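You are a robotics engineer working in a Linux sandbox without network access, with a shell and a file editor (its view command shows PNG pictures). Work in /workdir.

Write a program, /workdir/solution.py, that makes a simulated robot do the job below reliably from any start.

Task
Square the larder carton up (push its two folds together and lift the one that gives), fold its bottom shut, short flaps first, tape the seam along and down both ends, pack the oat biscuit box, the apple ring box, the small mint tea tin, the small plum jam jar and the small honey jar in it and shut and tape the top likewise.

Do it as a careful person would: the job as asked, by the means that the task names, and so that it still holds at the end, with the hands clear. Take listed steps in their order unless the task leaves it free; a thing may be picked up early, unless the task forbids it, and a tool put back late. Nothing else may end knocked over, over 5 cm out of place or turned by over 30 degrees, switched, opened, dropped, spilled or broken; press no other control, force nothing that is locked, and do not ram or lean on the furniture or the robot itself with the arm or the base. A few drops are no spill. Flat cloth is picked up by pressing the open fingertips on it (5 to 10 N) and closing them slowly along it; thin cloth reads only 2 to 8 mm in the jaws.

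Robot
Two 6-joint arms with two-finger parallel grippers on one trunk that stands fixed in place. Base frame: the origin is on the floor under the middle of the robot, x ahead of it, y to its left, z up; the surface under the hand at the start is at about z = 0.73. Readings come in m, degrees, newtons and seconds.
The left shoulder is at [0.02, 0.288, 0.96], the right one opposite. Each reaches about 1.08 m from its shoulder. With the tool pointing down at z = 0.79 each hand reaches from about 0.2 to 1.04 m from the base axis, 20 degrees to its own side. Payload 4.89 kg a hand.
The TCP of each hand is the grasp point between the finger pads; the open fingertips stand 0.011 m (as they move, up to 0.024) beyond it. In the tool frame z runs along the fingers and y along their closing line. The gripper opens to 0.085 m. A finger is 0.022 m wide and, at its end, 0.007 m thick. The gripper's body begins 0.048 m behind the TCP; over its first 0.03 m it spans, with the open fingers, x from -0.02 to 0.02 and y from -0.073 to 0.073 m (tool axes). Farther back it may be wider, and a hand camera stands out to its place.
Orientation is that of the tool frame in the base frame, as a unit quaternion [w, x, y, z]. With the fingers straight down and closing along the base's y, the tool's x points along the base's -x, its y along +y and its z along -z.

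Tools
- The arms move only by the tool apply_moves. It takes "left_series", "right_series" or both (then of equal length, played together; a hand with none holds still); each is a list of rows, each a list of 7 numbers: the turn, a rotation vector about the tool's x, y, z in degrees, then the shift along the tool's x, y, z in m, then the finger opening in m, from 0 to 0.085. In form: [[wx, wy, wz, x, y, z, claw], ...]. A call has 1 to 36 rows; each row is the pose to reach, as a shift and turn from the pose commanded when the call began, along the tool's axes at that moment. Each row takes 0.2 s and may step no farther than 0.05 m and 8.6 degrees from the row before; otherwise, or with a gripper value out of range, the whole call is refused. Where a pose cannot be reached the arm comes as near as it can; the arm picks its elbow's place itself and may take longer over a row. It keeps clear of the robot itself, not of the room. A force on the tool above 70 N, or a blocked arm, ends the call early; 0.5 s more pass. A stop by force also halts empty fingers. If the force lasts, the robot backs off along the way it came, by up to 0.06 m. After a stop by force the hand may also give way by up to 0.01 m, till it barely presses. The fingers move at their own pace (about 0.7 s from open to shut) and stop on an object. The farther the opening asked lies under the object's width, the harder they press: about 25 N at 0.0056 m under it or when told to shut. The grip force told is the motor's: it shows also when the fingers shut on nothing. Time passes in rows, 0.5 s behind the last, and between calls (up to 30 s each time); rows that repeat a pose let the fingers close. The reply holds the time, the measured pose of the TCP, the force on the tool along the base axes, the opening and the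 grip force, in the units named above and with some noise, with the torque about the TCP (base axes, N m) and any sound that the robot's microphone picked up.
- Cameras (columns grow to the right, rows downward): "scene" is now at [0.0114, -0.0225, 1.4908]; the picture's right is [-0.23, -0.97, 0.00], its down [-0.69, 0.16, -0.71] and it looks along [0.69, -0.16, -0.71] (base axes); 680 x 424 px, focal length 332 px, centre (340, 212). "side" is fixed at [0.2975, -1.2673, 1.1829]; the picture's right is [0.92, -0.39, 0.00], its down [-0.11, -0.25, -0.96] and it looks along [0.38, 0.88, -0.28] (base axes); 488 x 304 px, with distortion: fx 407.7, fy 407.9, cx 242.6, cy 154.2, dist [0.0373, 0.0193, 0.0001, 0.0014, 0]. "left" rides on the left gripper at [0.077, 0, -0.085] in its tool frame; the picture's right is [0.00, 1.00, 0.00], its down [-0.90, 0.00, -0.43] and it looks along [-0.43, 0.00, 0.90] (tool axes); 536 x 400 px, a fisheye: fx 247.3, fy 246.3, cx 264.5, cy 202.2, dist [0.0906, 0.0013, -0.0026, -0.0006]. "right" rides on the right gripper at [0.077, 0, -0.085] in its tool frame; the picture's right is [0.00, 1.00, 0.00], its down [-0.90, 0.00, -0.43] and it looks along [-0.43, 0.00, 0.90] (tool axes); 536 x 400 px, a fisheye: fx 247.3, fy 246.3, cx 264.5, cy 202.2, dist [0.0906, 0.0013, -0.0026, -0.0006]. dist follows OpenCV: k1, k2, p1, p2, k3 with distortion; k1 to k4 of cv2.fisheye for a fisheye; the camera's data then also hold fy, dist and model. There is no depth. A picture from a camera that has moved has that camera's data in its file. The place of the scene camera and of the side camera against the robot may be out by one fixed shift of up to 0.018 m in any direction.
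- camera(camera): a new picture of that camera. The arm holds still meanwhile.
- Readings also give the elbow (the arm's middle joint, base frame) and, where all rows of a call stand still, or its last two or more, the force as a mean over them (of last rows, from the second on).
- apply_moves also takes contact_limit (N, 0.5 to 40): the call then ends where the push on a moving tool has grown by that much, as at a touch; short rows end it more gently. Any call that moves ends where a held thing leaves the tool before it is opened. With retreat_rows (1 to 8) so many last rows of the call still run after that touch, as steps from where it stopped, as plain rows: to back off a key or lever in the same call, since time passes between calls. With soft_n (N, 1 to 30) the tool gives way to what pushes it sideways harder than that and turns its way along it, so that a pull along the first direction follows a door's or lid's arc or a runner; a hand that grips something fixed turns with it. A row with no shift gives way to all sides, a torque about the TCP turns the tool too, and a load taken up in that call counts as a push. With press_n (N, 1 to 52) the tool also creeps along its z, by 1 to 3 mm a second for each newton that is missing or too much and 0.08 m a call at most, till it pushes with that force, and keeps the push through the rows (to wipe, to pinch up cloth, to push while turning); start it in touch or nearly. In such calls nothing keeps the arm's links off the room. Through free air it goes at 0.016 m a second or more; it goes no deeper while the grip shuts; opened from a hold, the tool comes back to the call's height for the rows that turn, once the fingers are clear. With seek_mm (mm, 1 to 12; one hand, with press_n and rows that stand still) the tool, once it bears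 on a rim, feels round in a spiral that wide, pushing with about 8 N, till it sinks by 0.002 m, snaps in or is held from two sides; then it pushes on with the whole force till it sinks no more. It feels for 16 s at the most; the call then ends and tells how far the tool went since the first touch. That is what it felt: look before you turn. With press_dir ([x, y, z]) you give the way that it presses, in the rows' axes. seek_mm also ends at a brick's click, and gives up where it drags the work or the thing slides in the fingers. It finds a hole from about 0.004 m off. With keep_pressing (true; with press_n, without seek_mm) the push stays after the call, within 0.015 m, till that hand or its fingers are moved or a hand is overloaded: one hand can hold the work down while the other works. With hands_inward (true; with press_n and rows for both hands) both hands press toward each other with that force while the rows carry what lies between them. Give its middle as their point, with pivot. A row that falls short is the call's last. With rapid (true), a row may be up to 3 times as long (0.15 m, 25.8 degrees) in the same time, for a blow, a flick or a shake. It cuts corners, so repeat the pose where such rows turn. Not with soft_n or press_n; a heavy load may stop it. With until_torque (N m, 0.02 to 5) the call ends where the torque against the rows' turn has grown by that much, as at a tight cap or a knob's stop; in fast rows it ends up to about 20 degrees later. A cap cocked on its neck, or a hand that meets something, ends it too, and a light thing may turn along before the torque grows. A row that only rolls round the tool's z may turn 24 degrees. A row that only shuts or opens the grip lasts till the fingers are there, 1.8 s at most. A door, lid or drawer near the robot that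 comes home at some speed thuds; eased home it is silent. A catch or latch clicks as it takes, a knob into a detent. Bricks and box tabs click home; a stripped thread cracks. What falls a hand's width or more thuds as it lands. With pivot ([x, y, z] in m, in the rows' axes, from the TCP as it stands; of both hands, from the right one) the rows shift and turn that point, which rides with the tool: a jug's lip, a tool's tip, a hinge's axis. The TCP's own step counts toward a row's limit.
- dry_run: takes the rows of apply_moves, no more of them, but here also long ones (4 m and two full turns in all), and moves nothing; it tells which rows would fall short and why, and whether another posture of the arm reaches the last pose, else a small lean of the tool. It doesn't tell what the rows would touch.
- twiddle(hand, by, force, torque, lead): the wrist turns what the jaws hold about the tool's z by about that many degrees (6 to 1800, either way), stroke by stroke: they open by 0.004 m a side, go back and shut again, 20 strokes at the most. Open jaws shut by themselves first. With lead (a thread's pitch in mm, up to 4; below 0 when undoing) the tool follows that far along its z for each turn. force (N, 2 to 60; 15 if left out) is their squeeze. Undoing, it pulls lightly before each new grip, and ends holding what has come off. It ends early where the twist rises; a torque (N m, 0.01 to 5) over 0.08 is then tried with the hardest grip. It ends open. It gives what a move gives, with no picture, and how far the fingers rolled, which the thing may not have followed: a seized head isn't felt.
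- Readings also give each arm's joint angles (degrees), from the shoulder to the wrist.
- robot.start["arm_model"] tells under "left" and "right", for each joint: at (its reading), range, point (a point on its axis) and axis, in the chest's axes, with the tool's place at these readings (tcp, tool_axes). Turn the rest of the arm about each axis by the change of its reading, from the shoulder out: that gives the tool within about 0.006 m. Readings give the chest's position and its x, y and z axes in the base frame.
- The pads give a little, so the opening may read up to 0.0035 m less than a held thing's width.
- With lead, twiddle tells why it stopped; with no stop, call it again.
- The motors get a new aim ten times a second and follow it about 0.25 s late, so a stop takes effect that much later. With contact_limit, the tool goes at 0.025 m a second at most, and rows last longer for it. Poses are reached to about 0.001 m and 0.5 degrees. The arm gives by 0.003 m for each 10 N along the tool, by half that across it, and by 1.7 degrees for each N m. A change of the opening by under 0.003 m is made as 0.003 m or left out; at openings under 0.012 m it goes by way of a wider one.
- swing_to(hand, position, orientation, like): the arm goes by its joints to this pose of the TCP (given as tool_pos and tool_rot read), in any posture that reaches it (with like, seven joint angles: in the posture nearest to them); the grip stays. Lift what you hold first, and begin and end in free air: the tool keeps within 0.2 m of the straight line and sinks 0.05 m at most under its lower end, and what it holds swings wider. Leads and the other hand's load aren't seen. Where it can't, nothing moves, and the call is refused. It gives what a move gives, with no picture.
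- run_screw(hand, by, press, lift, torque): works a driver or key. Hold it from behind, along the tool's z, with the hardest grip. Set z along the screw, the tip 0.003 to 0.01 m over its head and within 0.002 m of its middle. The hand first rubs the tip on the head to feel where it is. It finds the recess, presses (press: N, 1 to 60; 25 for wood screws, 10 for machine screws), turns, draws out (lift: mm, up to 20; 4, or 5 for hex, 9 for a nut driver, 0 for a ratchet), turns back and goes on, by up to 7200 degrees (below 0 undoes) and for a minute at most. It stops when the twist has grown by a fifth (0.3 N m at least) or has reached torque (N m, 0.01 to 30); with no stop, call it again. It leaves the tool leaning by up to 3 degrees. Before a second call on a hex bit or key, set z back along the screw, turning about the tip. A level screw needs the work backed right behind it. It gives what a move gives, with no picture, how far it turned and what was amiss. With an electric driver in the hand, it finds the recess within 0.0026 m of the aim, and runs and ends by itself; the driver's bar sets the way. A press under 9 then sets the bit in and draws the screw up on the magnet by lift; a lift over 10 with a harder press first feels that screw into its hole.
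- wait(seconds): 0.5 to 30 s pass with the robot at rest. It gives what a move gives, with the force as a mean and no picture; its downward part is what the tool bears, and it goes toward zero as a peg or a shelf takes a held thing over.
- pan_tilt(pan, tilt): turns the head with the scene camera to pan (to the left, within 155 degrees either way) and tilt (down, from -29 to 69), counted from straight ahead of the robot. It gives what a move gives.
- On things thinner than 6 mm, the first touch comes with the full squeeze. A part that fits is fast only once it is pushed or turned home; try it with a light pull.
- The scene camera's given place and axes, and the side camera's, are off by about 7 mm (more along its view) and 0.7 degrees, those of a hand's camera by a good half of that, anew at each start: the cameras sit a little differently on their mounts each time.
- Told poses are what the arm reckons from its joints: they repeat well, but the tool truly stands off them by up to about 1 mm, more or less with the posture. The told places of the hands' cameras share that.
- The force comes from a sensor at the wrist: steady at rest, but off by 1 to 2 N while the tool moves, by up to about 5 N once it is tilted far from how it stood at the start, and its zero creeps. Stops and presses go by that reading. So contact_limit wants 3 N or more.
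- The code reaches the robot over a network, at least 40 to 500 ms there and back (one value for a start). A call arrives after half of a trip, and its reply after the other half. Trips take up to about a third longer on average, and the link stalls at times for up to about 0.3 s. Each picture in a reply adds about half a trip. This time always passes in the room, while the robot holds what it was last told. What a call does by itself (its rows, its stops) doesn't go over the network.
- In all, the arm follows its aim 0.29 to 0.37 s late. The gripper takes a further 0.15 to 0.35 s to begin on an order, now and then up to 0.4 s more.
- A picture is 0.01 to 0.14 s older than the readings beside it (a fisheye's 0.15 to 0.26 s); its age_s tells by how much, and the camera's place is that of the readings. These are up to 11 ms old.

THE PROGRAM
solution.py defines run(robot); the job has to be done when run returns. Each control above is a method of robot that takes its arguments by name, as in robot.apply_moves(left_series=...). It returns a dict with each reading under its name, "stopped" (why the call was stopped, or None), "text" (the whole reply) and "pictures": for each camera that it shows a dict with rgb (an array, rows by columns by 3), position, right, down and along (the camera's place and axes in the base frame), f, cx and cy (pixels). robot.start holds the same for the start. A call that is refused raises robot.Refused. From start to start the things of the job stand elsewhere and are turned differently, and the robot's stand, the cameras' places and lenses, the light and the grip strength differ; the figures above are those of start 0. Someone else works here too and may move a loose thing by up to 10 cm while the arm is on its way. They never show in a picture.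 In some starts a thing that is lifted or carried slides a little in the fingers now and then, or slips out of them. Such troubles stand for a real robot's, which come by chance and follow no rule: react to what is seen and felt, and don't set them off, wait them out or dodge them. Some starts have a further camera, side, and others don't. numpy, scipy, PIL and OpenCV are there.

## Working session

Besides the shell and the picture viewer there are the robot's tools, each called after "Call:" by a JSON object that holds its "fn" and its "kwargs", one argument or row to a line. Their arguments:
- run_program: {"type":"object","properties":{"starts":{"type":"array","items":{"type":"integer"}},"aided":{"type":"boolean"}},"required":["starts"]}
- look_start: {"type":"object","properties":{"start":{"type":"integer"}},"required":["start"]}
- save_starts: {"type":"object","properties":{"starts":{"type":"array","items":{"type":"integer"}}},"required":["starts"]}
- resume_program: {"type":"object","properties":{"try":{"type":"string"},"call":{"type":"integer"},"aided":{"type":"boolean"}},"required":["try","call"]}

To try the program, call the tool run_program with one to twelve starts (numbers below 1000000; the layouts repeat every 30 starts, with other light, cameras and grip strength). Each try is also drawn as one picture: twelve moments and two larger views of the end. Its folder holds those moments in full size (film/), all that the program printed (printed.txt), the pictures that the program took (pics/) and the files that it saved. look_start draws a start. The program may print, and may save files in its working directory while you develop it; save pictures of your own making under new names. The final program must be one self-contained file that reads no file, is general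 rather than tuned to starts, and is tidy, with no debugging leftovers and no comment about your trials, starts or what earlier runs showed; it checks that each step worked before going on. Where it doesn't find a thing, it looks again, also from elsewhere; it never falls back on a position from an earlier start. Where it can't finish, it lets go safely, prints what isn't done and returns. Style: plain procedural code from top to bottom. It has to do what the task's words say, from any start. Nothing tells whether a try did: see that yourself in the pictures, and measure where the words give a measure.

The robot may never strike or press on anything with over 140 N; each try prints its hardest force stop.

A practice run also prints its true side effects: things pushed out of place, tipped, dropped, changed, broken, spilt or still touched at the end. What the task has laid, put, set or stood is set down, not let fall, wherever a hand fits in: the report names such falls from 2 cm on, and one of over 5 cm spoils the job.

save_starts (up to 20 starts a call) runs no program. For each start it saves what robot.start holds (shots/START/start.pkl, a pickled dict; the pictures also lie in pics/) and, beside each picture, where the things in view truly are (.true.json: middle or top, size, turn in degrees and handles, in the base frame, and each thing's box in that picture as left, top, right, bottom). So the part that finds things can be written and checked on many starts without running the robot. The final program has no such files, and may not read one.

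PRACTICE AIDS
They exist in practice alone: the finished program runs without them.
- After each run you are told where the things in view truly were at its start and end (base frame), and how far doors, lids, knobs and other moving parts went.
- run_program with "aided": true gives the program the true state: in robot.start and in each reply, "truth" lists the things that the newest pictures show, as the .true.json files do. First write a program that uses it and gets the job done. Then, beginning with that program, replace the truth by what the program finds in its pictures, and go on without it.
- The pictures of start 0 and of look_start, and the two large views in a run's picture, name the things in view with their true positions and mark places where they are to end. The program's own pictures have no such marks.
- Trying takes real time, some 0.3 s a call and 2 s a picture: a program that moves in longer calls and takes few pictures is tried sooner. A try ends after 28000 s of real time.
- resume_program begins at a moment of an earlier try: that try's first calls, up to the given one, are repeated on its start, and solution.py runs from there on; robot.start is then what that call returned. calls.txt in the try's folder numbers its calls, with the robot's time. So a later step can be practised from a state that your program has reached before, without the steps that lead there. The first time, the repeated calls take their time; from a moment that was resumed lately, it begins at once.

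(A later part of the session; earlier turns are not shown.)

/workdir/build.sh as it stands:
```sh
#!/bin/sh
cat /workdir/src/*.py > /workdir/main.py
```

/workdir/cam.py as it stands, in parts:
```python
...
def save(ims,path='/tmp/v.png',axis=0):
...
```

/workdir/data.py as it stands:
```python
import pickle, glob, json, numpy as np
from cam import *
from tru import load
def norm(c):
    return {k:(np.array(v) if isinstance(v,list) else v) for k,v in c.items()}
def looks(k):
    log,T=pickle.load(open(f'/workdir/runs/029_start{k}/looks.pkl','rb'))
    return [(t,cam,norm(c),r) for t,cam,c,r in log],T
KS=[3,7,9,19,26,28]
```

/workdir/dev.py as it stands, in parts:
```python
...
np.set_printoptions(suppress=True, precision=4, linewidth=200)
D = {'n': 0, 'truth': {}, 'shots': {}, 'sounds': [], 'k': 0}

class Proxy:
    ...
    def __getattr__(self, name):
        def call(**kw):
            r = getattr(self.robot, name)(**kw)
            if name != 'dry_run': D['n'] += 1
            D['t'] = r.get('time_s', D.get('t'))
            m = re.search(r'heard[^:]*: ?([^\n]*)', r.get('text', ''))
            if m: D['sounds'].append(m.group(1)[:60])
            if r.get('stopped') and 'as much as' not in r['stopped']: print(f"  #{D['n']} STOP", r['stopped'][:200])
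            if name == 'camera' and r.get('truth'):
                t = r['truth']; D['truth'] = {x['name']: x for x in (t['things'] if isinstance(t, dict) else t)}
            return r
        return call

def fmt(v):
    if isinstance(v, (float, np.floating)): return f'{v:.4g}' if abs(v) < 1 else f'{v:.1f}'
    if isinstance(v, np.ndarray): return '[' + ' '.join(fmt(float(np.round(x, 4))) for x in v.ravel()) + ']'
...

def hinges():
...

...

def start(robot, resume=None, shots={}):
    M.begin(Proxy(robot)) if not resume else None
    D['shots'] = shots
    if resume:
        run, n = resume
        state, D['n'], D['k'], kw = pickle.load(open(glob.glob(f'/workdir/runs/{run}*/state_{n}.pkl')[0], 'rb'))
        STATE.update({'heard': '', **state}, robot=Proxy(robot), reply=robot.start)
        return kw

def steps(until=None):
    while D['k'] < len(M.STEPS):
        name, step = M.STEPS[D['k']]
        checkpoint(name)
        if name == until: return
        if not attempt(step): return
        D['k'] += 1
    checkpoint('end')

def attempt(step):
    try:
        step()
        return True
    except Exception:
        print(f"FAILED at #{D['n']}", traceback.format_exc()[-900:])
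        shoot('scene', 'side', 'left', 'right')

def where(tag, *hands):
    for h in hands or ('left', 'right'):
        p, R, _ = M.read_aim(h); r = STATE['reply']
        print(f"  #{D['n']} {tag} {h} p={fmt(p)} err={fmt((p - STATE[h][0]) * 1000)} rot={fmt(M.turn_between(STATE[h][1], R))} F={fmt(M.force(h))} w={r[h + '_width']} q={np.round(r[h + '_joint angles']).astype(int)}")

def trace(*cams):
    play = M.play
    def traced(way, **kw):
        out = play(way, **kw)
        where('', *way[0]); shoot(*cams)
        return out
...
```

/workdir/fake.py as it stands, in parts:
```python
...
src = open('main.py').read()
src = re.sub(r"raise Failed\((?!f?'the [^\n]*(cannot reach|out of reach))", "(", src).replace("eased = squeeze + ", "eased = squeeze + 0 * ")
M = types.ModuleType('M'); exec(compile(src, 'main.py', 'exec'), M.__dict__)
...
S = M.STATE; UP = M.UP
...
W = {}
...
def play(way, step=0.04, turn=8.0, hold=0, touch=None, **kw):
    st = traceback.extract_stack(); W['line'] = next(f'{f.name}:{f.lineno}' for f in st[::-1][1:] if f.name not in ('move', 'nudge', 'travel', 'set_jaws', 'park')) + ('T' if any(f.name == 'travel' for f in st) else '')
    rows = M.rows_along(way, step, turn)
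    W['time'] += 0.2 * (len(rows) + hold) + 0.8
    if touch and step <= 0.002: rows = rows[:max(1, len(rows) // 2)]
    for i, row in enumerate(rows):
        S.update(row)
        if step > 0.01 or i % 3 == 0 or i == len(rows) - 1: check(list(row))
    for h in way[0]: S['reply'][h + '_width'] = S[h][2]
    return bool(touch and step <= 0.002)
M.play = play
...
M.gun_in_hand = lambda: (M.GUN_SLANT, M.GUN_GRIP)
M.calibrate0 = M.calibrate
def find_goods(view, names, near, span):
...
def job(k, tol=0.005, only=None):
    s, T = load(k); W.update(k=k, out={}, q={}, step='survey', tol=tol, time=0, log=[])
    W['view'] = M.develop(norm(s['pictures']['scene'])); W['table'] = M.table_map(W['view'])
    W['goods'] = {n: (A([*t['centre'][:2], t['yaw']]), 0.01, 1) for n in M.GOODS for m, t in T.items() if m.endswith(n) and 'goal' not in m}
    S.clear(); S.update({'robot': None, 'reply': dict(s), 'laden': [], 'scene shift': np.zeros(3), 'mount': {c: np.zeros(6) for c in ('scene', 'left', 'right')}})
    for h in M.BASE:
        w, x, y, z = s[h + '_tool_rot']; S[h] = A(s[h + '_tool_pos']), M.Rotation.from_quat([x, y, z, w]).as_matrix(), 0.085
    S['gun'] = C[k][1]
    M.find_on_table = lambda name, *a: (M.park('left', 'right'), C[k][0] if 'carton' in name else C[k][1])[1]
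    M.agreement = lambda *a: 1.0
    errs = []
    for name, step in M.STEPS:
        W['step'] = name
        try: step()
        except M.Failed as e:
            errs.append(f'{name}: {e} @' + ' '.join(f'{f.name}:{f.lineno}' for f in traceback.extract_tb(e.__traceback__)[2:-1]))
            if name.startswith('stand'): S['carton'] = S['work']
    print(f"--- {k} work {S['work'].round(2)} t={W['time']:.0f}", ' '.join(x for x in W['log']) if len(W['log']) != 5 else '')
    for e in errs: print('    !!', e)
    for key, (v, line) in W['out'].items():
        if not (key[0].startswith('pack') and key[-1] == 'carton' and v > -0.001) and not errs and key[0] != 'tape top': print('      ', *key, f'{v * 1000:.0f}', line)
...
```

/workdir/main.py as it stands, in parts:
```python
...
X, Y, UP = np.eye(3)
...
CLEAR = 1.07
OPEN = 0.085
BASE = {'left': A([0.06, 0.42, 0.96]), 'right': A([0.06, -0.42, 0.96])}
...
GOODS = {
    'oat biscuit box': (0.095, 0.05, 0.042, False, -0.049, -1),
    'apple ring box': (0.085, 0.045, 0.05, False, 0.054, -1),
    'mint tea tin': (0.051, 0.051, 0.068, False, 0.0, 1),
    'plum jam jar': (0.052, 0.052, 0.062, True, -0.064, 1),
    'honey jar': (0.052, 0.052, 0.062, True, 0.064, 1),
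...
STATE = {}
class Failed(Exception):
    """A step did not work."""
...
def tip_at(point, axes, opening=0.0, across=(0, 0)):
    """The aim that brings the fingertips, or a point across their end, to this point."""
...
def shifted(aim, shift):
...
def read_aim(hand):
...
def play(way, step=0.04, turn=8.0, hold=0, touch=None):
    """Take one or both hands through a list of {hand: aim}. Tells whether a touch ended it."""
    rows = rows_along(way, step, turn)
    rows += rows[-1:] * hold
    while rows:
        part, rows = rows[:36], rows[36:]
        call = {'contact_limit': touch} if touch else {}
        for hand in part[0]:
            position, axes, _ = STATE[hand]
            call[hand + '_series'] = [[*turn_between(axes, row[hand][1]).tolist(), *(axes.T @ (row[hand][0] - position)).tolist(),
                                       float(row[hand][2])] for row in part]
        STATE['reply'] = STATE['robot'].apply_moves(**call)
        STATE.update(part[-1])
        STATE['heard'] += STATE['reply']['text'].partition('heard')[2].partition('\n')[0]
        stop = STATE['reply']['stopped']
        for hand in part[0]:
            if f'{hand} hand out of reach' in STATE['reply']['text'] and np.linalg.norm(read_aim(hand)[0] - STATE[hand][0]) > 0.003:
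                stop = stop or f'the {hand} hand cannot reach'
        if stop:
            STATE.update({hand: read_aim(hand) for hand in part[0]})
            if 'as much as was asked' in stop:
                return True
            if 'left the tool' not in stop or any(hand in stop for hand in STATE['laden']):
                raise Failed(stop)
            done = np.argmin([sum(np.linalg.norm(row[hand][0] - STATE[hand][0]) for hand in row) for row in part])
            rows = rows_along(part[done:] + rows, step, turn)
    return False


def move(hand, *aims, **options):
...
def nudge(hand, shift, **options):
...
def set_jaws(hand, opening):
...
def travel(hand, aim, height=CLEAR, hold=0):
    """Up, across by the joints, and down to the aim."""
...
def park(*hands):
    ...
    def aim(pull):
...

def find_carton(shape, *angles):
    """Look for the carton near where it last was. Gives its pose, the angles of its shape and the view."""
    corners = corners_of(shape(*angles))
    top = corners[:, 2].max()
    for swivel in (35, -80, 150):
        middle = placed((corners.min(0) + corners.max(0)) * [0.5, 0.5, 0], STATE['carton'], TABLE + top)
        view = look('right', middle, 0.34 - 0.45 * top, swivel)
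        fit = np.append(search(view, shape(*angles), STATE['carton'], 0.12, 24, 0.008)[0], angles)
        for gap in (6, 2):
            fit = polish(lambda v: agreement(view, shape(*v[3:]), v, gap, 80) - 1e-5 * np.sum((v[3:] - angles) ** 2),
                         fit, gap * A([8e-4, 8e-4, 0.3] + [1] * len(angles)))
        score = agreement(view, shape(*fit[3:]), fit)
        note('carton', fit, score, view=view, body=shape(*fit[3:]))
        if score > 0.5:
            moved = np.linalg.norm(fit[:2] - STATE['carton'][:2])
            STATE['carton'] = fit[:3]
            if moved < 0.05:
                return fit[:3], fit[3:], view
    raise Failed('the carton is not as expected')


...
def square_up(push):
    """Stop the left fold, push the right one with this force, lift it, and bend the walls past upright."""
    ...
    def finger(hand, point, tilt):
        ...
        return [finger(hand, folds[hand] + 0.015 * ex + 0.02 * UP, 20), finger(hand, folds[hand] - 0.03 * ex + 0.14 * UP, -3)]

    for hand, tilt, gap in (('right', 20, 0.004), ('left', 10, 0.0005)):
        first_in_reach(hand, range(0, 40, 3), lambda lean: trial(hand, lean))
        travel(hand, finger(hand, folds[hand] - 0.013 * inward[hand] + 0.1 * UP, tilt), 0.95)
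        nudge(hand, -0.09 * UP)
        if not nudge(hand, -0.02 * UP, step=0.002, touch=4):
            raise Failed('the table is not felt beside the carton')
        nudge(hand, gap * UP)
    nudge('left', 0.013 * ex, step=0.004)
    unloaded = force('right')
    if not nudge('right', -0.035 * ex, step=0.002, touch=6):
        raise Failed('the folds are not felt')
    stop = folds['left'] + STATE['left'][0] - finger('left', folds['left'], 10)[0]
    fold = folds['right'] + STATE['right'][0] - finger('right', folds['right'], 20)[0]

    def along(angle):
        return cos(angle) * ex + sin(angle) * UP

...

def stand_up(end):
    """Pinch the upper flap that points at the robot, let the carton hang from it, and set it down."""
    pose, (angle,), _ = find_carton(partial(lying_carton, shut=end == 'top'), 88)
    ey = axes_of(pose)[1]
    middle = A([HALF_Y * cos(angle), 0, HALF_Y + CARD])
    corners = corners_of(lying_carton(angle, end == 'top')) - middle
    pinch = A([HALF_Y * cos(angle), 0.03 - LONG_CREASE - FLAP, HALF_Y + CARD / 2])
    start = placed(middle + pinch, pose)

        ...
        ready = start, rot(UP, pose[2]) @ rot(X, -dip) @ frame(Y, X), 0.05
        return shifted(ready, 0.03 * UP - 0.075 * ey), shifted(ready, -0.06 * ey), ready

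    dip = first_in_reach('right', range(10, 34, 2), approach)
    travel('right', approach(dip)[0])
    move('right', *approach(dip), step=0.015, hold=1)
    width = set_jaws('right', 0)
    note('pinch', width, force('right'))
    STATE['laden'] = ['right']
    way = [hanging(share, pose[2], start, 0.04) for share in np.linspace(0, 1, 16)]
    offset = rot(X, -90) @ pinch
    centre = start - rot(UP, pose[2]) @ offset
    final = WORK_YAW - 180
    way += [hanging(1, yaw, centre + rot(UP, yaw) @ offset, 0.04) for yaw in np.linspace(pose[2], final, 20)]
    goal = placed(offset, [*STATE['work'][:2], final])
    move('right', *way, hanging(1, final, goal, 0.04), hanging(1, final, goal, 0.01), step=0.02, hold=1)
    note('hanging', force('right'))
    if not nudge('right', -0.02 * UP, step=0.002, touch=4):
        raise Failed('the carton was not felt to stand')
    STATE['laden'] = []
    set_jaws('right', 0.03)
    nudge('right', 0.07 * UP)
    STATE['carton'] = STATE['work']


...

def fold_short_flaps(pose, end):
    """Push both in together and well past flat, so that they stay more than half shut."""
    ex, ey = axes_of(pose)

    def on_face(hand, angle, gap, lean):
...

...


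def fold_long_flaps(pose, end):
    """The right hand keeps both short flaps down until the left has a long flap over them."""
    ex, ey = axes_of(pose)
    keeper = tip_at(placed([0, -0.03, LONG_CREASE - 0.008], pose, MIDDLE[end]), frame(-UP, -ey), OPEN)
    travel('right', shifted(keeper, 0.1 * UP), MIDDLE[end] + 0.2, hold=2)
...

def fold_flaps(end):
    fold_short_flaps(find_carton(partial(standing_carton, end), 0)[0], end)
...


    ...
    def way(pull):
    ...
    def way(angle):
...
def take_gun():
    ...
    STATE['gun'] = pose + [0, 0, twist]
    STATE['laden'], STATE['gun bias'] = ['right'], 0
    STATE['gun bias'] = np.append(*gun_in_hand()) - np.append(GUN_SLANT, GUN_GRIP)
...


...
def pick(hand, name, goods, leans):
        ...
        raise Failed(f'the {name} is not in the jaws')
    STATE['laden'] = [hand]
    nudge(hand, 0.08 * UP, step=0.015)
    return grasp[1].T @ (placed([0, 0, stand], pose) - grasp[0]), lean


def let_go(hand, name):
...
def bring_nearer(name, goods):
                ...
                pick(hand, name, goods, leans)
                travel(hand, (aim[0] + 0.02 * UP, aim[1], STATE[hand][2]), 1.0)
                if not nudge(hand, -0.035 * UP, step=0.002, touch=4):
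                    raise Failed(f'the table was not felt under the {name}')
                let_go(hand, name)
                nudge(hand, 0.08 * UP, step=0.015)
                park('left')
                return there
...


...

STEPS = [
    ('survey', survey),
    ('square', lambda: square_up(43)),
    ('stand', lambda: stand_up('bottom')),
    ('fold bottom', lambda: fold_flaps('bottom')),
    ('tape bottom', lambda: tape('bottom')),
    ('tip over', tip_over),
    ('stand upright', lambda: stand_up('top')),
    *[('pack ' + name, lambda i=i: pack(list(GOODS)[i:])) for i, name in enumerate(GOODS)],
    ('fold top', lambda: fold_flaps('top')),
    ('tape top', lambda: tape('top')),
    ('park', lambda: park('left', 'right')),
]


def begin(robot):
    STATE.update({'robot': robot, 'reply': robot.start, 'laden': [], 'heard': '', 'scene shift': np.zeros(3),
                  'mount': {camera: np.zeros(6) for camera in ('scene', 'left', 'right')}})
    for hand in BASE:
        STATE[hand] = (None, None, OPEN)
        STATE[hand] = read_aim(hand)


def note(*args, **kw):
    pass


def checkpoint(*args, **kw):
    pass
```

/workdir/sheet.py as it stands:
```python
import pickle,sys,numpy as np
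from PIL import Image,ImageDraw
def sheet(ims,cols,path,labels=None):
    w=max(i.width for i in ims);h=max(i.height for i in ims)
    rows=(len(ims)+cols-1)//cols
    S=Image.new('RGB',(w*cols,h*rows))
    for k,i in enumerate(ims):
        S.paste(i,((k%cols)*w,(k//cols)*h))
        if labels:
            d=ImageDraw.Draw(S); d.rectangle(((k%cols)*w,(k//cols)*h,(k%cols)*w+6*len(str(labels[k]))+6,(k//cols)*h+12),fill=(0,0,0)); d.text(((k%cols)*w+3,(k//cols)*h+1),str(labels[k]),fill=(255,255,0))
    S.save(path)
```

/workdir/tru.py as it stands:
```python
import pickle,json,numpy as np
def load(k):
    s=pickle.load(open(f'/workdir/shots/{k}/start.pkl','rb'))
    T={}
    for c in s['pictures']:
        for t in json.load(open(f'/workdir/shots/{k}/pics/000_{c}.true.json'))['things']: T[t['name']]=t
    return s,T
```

View /tmp/v.png

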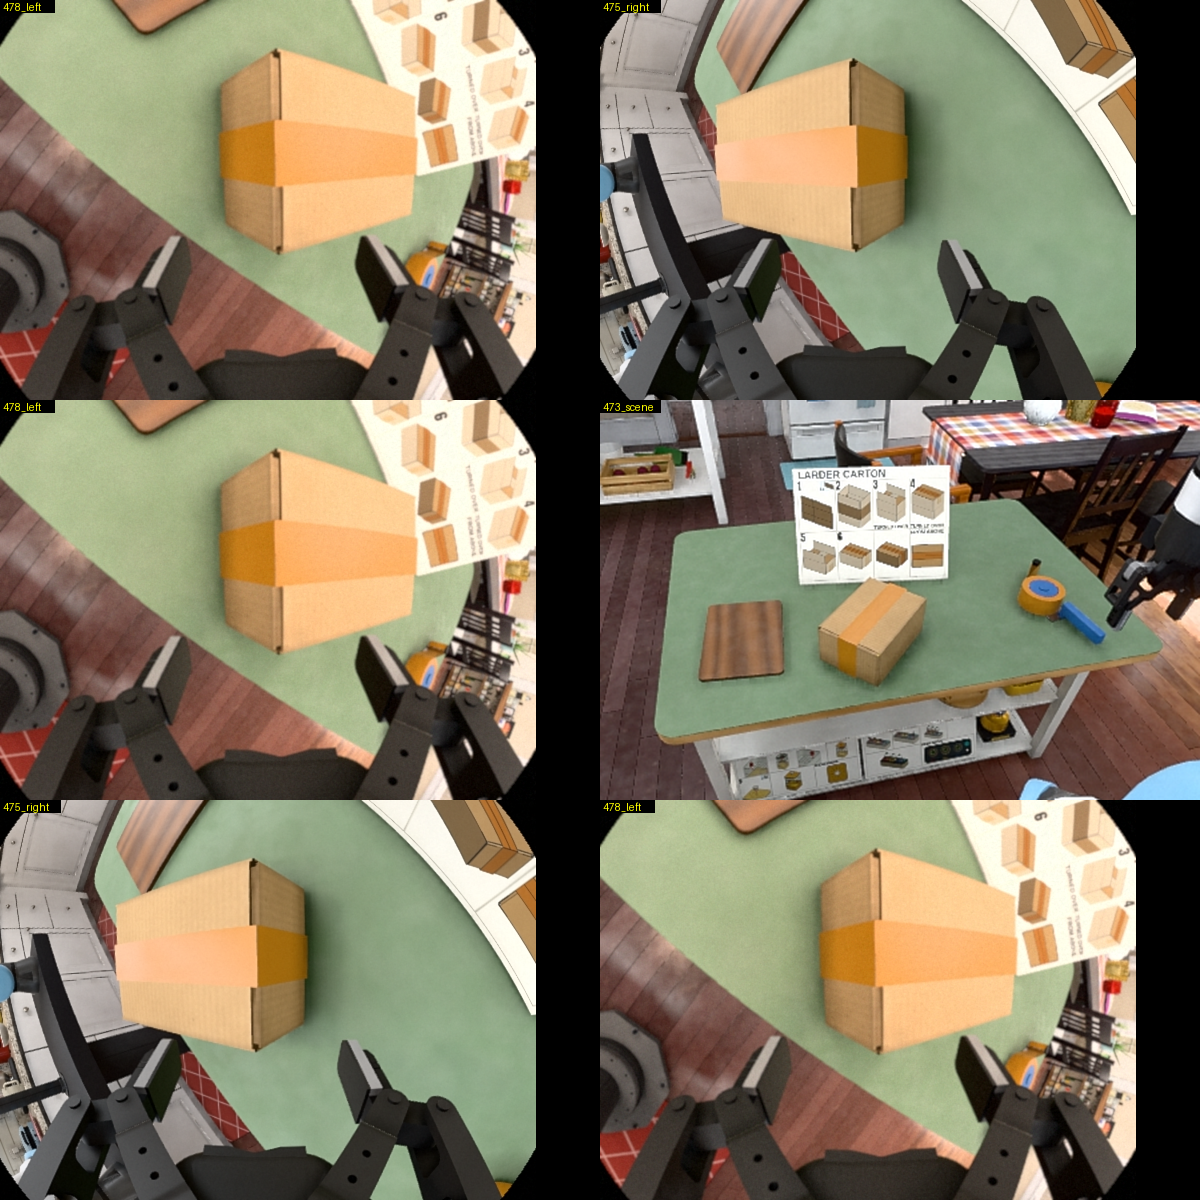

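```bash
cd /workdir && python3 - <<'EOF'
s=open('fake.py').read()
s=s.replace("S.update({'robot': None,","S.update({'heard': '', 'gun bias': 0, 'robot': None,")
s=s.replace("M.calibrate0 = M.calibrate","M.seam_offset = lambda *a: 0\nM.press_down = lambda *a: 0\nM.calibrate0 = M.calibrate")
s=s.replace("    for h in way[0]: S['reply'][h + '_width'] = S[h][2]","    for h in way[0]: S['reply'][h + '_width'] = S[h][2]\n    S['heard'] += 'rip snap' if abs(W.get('lean', 0)) < 99 else ''")
s=s.replace('''.replace("eased = squeeze + ", "eased = squeeze + 0 * ")''','''.replace("eased = squeeze + ", "eased = squeeze + 0 * ").replace("excess = np.dot(", "excess = 0 * np.dot(0 * normal, normal) * np.dot(").replace("normal) - push\\n", "normal)\\n").replace("if 'snap' in STATE['heard']:", "if lean == 42:")''')
open('fake.py','w').write(s)
EOF
nproc; free -g | head -2; (for k in $(seq 0 29); do echo $k; done | xargs -P 4 -n 1 python3 fake.py > /tmp/fake.txt 2>&1); python3 - <<'EOF'
import re
t=open('/tmp/fake.txt').read()
b=sorted(re.split(r'(?m)^(?=--- )',t)[1:], key=lambda x:int(x.split()[1]))
print(''.join(b)[:9000])
EOF
```

```text
2
               total        used        free      shared  buff/cache   available
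Mem:               3           0           3           0           0           3
--- 0 work [  0.73  -0.23 -45.  ] t=1093 oat:r app:l app:r min:r plu:r hon:r
--- 1 work [  0.82  -0.11 -45.  ] t=1209 oat:l oat:r app:l app:r min:l min:r plu:l plu:r hon:r
--- 2 work [  0.79  -0.18 -45.  ] t=1039 
--- 3 work [  0.85  -0.17 -45.  ] t=1280 oat:l oat:r app:l app:r min:l min:r plu:l plu:r hon:l hon:r
--- 4 work [  0.64  -0.13 -45.  ] t=1111 oat:r app:r min:r plu:r hon:l hon:r
--- 5 work [  0.78  -0.22 -45.  ] t=1169 oat:r app:r min:l min:r plu:l plu:r hon:l hon:r
--- 6 work [  0.74  -0.1  -45.  ] t=1249 oat:l oat:r app:l app:r min:l min:r plu:l plu:r hon:l hon:r
--- 7 work [  0.88  -0.35 -45.  ] t=855 
    !! tape bottom: the left hand cannot reach @tape:1001 tape_seam:979 hold_beside_seam:894
    !! tip over: the right hand cannot reach @
    !! tape top: the left hand cannot reach @tape:1001 tape_seam:979 hold_beside_seam:894
--- 8 work [  0.78  -0.17 -45.  ] t=1169 oat:l oat:r app:r min:r plu:l plu:r hon:l hon:r
--- 9 work [  0.72  -0.12 -45.  ] t=1167 oat:l oat:r app:r min:r plu:l plu:r hon:l hon:r
--- 10 work [  0.77  -0.17 -45.  ] t=1171 oat:l oat:r app:l app:r min:r plu:r hon:l hon:r
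--- 11 work [  0.74  -0.24 -45.  ] t=1053 
--- 12 work [  0.74  -0.35 -45.  ] t=1050 
--- 13 work [  0.76  -0.19 -45.  ] t=1038 
--- 14 work [  0.77  -0.24 -45.  ] t=1091 oat:r app:r min:l min:r plu:r hon:r
--- 15 work [  0.78  -0.19 -45.  ] t=1044 
--- 16 work [  0.75  -0.19 -45.  ] t=1006 oat:r min:r plu:r hon:r
    !! pack apple ring box: the apple ring box is out of reach @pack:1148
--- 17 work [  0.84  -0.21 -45.  ] t=1128 oat:r app:r min:l min:r plu:r hon:l hon:r
--- 18 work [  0.75  -0.23 -45.  ] t=1045 
       square right LIMIT2 0 square_up:567T
--- 19 work [  0.74  -0.21 -45.  ] t=1126 oat:l oat:r app:l app:r min:r plu:r hon:r
--- 20 work [  0.8   -0.18 -45.  ] t=1249 oat:l oat:r app:r min:l min:r plu:l plu:r hon:l hon:r
       square right joint gun 1 square_up:568
--- 21 work [  0.84  -0.1  -45.  ] t=985 oat:l oat:r app:l app:r min:l min:r plu:l plu:r hon:l hon:r
    !! tape bottom: the tape gun is out of reach @tape:999
    !! tape top: the tape gun is out of reach @tape:999
--- 22 work [  0.84  -0.22 -45.  ] t=1157 oat:l oat:r app:l app:r min:r plu:r hon:r
--- 23 work [  0.78  -0.1  -45.  ] t=1007 min:r min:r plu:r hon:r
    !! pack oat biscuit box: the oat biscuit box is out of reach @pack:1148
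    !! pack apple ring box: the apple ring box is out of reach @pack:1148
--- 24 work [  0.78  -0.25 -45.  ] t=1046 
--- 25 work [  0.68  -0.22 -45.  ] t=1073 oat:r app:l app:r min:r plu:r hon:r
--- 26 work [  0.9  -0.3 -45. ] t=1007 oat:r app:r plu:l plu:r hon:l hon:r
    !! tape bottom: the left hand cannot reach @tape:1001 tape_seam:979 hold_beside_seam:894
    !! tip over: the right hand cannot reach @
    !! pack mint tea tin: the mint tea tin is out of reach @pack:1148
--- 27 work [  0.78  -0.21 -45.  ] t=1125 oat:l oat:r app:l app:r min:r plu:r hon:r
--- 28 work [  0.73  -0.14 -45.  ] t=1001 
    !! stand: the right hand cannot reach @stand_up:628
--- 29 work [  0.79  -0.18 -45.  ] t=1107 oat:r app:r min:l min:r plu:r hon:r
```

```bash
cd /workdir && python3 - <<'EOF'
def edit(path, *pairs):
    s=open(path).read()
    for a,b in pairs:
        assert s.count(a)>=1, (path, a)
        s=s.replace(a,b)
    open(path,'w').write(s)
open('ed.py','w').write('''def edit(path, *pairs):
    path = '/workdir/src/' + path + '.py' if '.' not in path else path
    s = open(path).read()
    for a, b in pairs:
        assert s.count(a) == 1, (path, s.count(a), a)
        s = s.replace(a, b)
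    open(path, 'w').write(s)
def between(path, first, last, new):
    path = '/workdir/src/' + path + '.py' if '.' not in path else path
    s = open(path).read()
    assert s.count(first) == 1, (path, s.count(first), first)
    i = s.index(first); j = s.index(last, i + 1) if last else len(s)
    open(path, 'w').write(s[:i] + new + s[j:])
''')
from ed import edit, between
edit('a_base', ("any(hand in stop for hand in STATE['laden'])", "any(hand in stop for hand in STATE['put down'])"))
edit('d_carton',
 ("""    STATE['laden'] = ['right']
    way = [hanging""", """    STATE['put down'] = {'right': set_carton_down}
    way = [hanging"""),
 ("""    if not nudge('right', -0.02 * UP, step=0.002, touch=4):
        raise Failed('the carton was not felt to stand')
    STATE['laden'] = []
    set_jaws('right', 0.03)
    nudge('right', 0.07 * UP)
    STATE['carton'] = STATE['work']
""", """    if not set_carton_down():
        raise Failed('the carton was not felt to stand')
    STATE['carton'] = STATE['work']
    nudge('right', 0.07 * UP)
"""),
 ("def stand_up(end):", '''def set_carton_down():
    felt = nudge('right', -0.05 * UP, step=0.002, touch=4)
    STATE['put down'] = {}
    set_jaws('right', 0.03)
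    return felt


def stand_up(end):'''),
 ("""        nudge(hand, gap * UP)
""", """        note('table', tip_at(STATE[hand][0], STATE[hand][1])[0][2], STATE[hand][0][2] - finger(hand, folds[hand], tilt)[0][2])
        nudge(hand, gap * UP)
"""),
 ("""
    def along(angle):""", """    note('folds', np.dot(fold - stop, ex))

    def along(angle):"""),
 ("def fold_short_flaps(pose, end):\n", "def fold_short_flaps(end):\n"),
 ('''stay more than half shut."""
''', '''stay more than half shut."""
    pose = find_carton(partial(standing_carton, end), 0)[0]
'''),
 ("def fold_long_flaps(pose, end):\n", "def fold_long_flaps(end):\n"),
 ('''has a long flap over them."""
''', '''has a long flap over them."""
    pose = find_carton(partial(standing_carton, end), 0, 66, 66)[0]
'''),
)
between('d_carton', "def fold_flaps(end):", None, "")
edit('e_tape',
 ("STATE['laden'], STATE['gun bias'] = ['right'], 0", "STATE['put down'], STATE['gun bias'] = {'right': return_gun}, 0"),
 ("    STATE['laden'] = []\n", "    STATE['put down'] = {}\n"))
edit('f_pack',
 ("    STATE['laden'] = [hand]\n", "    STATE['put down'] = {hand: partial(set_down, hand, name, (*grasp[:2], STATE[hand][2]))}\n"),
 ("""    STATE['laden'] = []
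    set_jaws(hand, GOODS[name][1] + 0.006)
""", '''    STATE['put down'] = {}
    set_jaws(hand, GOODS[name][1] + 0.006)


def set_down(hand, name, aim):
    travel(hand, shifted(aim, 0.03 * UP), max(1.0, STATE[hand][0][2]))
    if not nudge(hand, -0.045 * UP, step=0.002, touch=4):
        raise Failed(f'nothing was felt under the {name}')
    let_go(hand, name)
    nudge(hand, 0.08 * UP, step=0.015)
'''),
 ("""                travel(hand, (aim[0] + 0.02 * UP, aim[1], STATE[hand][2]), 1.0)
                if not nudge(hand, -0.035 * UP, step=0.002, touch=4):
                    raise Failed(f'the table was not felt under the {name}')
                let_go(hand, name)
                nudge(hand, 0.08 * UP, step=0.015)
""", """                set_down(hand, name, (*aim[:2], STATE[hand][2]))
"""))
between('g_run', "STEPS = [", "def note(", '''STEPS = [
    ('find the carton, the tape gun and the goods', survey),
    ('square the carton up', lambda: square_up(43)),
    ('stand it bottom up', partial(stand_up, 'bottom')),
    ('fold the short bottom flaps', partial(fold_short_flaps, 'bottom')),
    ('fold the long bottom flaps', partial(fold_long_flaps, 'bottom')),
    ('tape the bottom', partial(tape, 'bottom')),
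    ('tip the carton over', tip_over),
    ('stand it top up', partial(stand_up, 'top')),
    *[('pack the ' + name, partial(pack, list(GOODS)[i:])) for i, name in enumerate(GOODS)],
    ('fold the short top flaps', partial(fold_short_flaps, 'top')),
    ('fold the long top flaps', partial(fold_long_flaps, 'top')),
    ('tape the top', partial(tape, 'top')),
    ('take the hands away', partial(park, 'left', 'right')),
]


def begin(robot):
    STATE.update({'robot': robot, 'reply': robot.start, 'put down': {}, 'heard': '', 'scene shift': np.zeros(3),
                  'mount': {camera: np.zeros(6) for camera in ('scene', 'left', 'right')}})
    for hand in BASE:
        STATE[hand] = (None, None, OPEN)
        STATE[hand] = read_aim(hand)


def worked(name, step):
    try:
        step()
    except (Failed, STATE['robot'].Refused) as trouble:
        print(f'{name}: {trouble}')
        return False
    return True


def withdraw(hand):
    position, axes, opening = STATE[hand]
    if position[2] < CLEAR - 0.05:
        move(hand, (position - 0.03 * axes[:, 2] + 0.005 * UP, axes, opening), step=0.01)
    park(hand)


def back_off():
    """After a failure: put down what is held and take the hands away."""
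    for hand in BASE:
        if hand in STATE['put down']:
            worked('put down', STATE['put down'][hand])
            STATE['put down'] = {}
        worked('take the hand away', partial(withdraw, hand))


def run(robot):
    begin(robot)
    for done, (name, step) in enumerate(STEPS):
        for _ in range(3):
            if worked(name, step):
                break
            back_off()
        else:
            print('Not done:', '; '.join(name for name, _ in STEPS[done:-1]))
            return
    print('The carton is packed and taped shut.')


''')
# dev
s=open('dev.py').read()
s=s.replace("D = {'n': 0,", "LOG = open('log.txt', 'w')\nsay = print\ndef print(*a, **k):\n    say(*a, file=LOG, flush=True)\n    if D.get('loud'): say(*a, flush=True)\nD = {'n': 0,")
s=s.replace("""            if name == 'camera' and r.get('truth'):
                t = r['truth']; D['truth'] = {x['name']: x for x in (t['things'] if isinstance(t, dict) else t)}
""","""            if name == 'camera' and r.get('truth'):
                t = r['truth']; D['truth'] = {x['name']: x for x in (t['things'] if isinstance(t, dict) else t)}
                for n, x in D['truth'].items():
                    if 'now' in x or 'goal' in n or 'inside' in n or 'centre' not in x: continue
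                    was = D.setdefault('was', {}).get(n); D['was'][n] = x['centre']
                    if was and np.linalg.norm(np.subtract(was, x['centre'])) > 0.006: print(f"     moved {n[-12:]} by {fmt(np.subtract(x['centre'], was))} to {x['centre']} {x.get('yaw')} {x.get('tilt')}")
""")
i=s.index("def steps(until=None):"); j=s.index("def where(")
s=s[:i]+'''def steps(until=None):
    while D['k'] < len(M.STEPS):
        name, step = M.STEPS[D['k']]
        checkpoint(name)
        if name == until: return
        for _ in range(3):
            if attempt(step, name): break
            M.back_off()
        else:
            say('GAVE UP', name); return
        D['k'] += 1
    checkpoint('end'); say('DONE', D.get('t'))

def attempt(step, name=''):
    try:
        step()
        return True
    except Exception as e:
        at = ' '.join(f'{f.name}:{f.lineno}' for f in traceback.extract_tb(e.__traceback__)[1:])
        print(f"FAILED at #{D['n']} {name}: {e!r} @{at}")
        if not D.get('loud'): say(f"#{D['n']} {name}: {str(e)[:90]}")
        for c in ('scene', 'left', 'right'):
            Image.fromarray(STATE['robot'].camera(camera=c)['pictures'][c]['rgb']).save(f"o_{D['n']:03d}_fail_{c}.png")
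        print('     truth', hinges())
M.print = print

'''+s[j:]
s=s.replace("def start(robot, resume=None, shots={}):\n","def start(robot, resume=None, shots={}, loud=False):\n    D['loud'] = loud\n")
s=s.replace("STATE.update({'heard': '', **state}","STATE.update({'heard': '', 'put down': {}, **state}")
open('dev.py','w').write(s)
EOF
./build.sh; python3 -c "import main"; cat ov.py
cat > solution.py <<'EOF'
import sys
sys.path.insert(0, '/workdir')
import dev
from main import *

def run(robot):
    dev.start(robot)
    dev.steps()
EOF
```

```text
import sys,glob,os
from sheet import *
# usage: ov.py run cols scale items ; item = o_074 (overlay) or picture index pattern or -N (last N pictures)
run=sorted(glob.glob(f'/workdir/runs/{sys.argv[1]}*'))[-1]
cols=int(sys.argv[2]); sc=float(sys.argv[3]); fs=[]
allp=sorted(glob.glob(f'{run}/pics/*.png'),key=lambda f:int(os.path.basename(f).split('_')[0]))
for p in sys.argv[4:]:
    if p.startswith('o_'): fs+=sorted(glob.glob(f'{run}/{p}*.png'))
    elif p.startswith('-'): fs+=allp[int(p):]
    else: fs+=sorted(glob.glob(f'{run}/pics/{p}*.png'))
if not fs: print(' '.join(os.path.basename(f)[:-4] for f in allp+sorted(glob.glob(f'{run}/o_*.png')))); sys.exit()
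ims=[Image.open(f).convert('RGB') for f in fs]
ims=[i.crop((150,30,600,330)).resize((600,400),Image.LANCZOS) if 'scene' in f and not os.environ.get('FULL') else i for i,f in zip(ims,fs)]
ims=[i.resize((int(i.width*sc),int(i.height*sc)),Image.LANCZOS) for i in ims]
sheet(ims,cols,'/tmp/v.png',[os.path.basename(f)[:-4] for f in fs])
```

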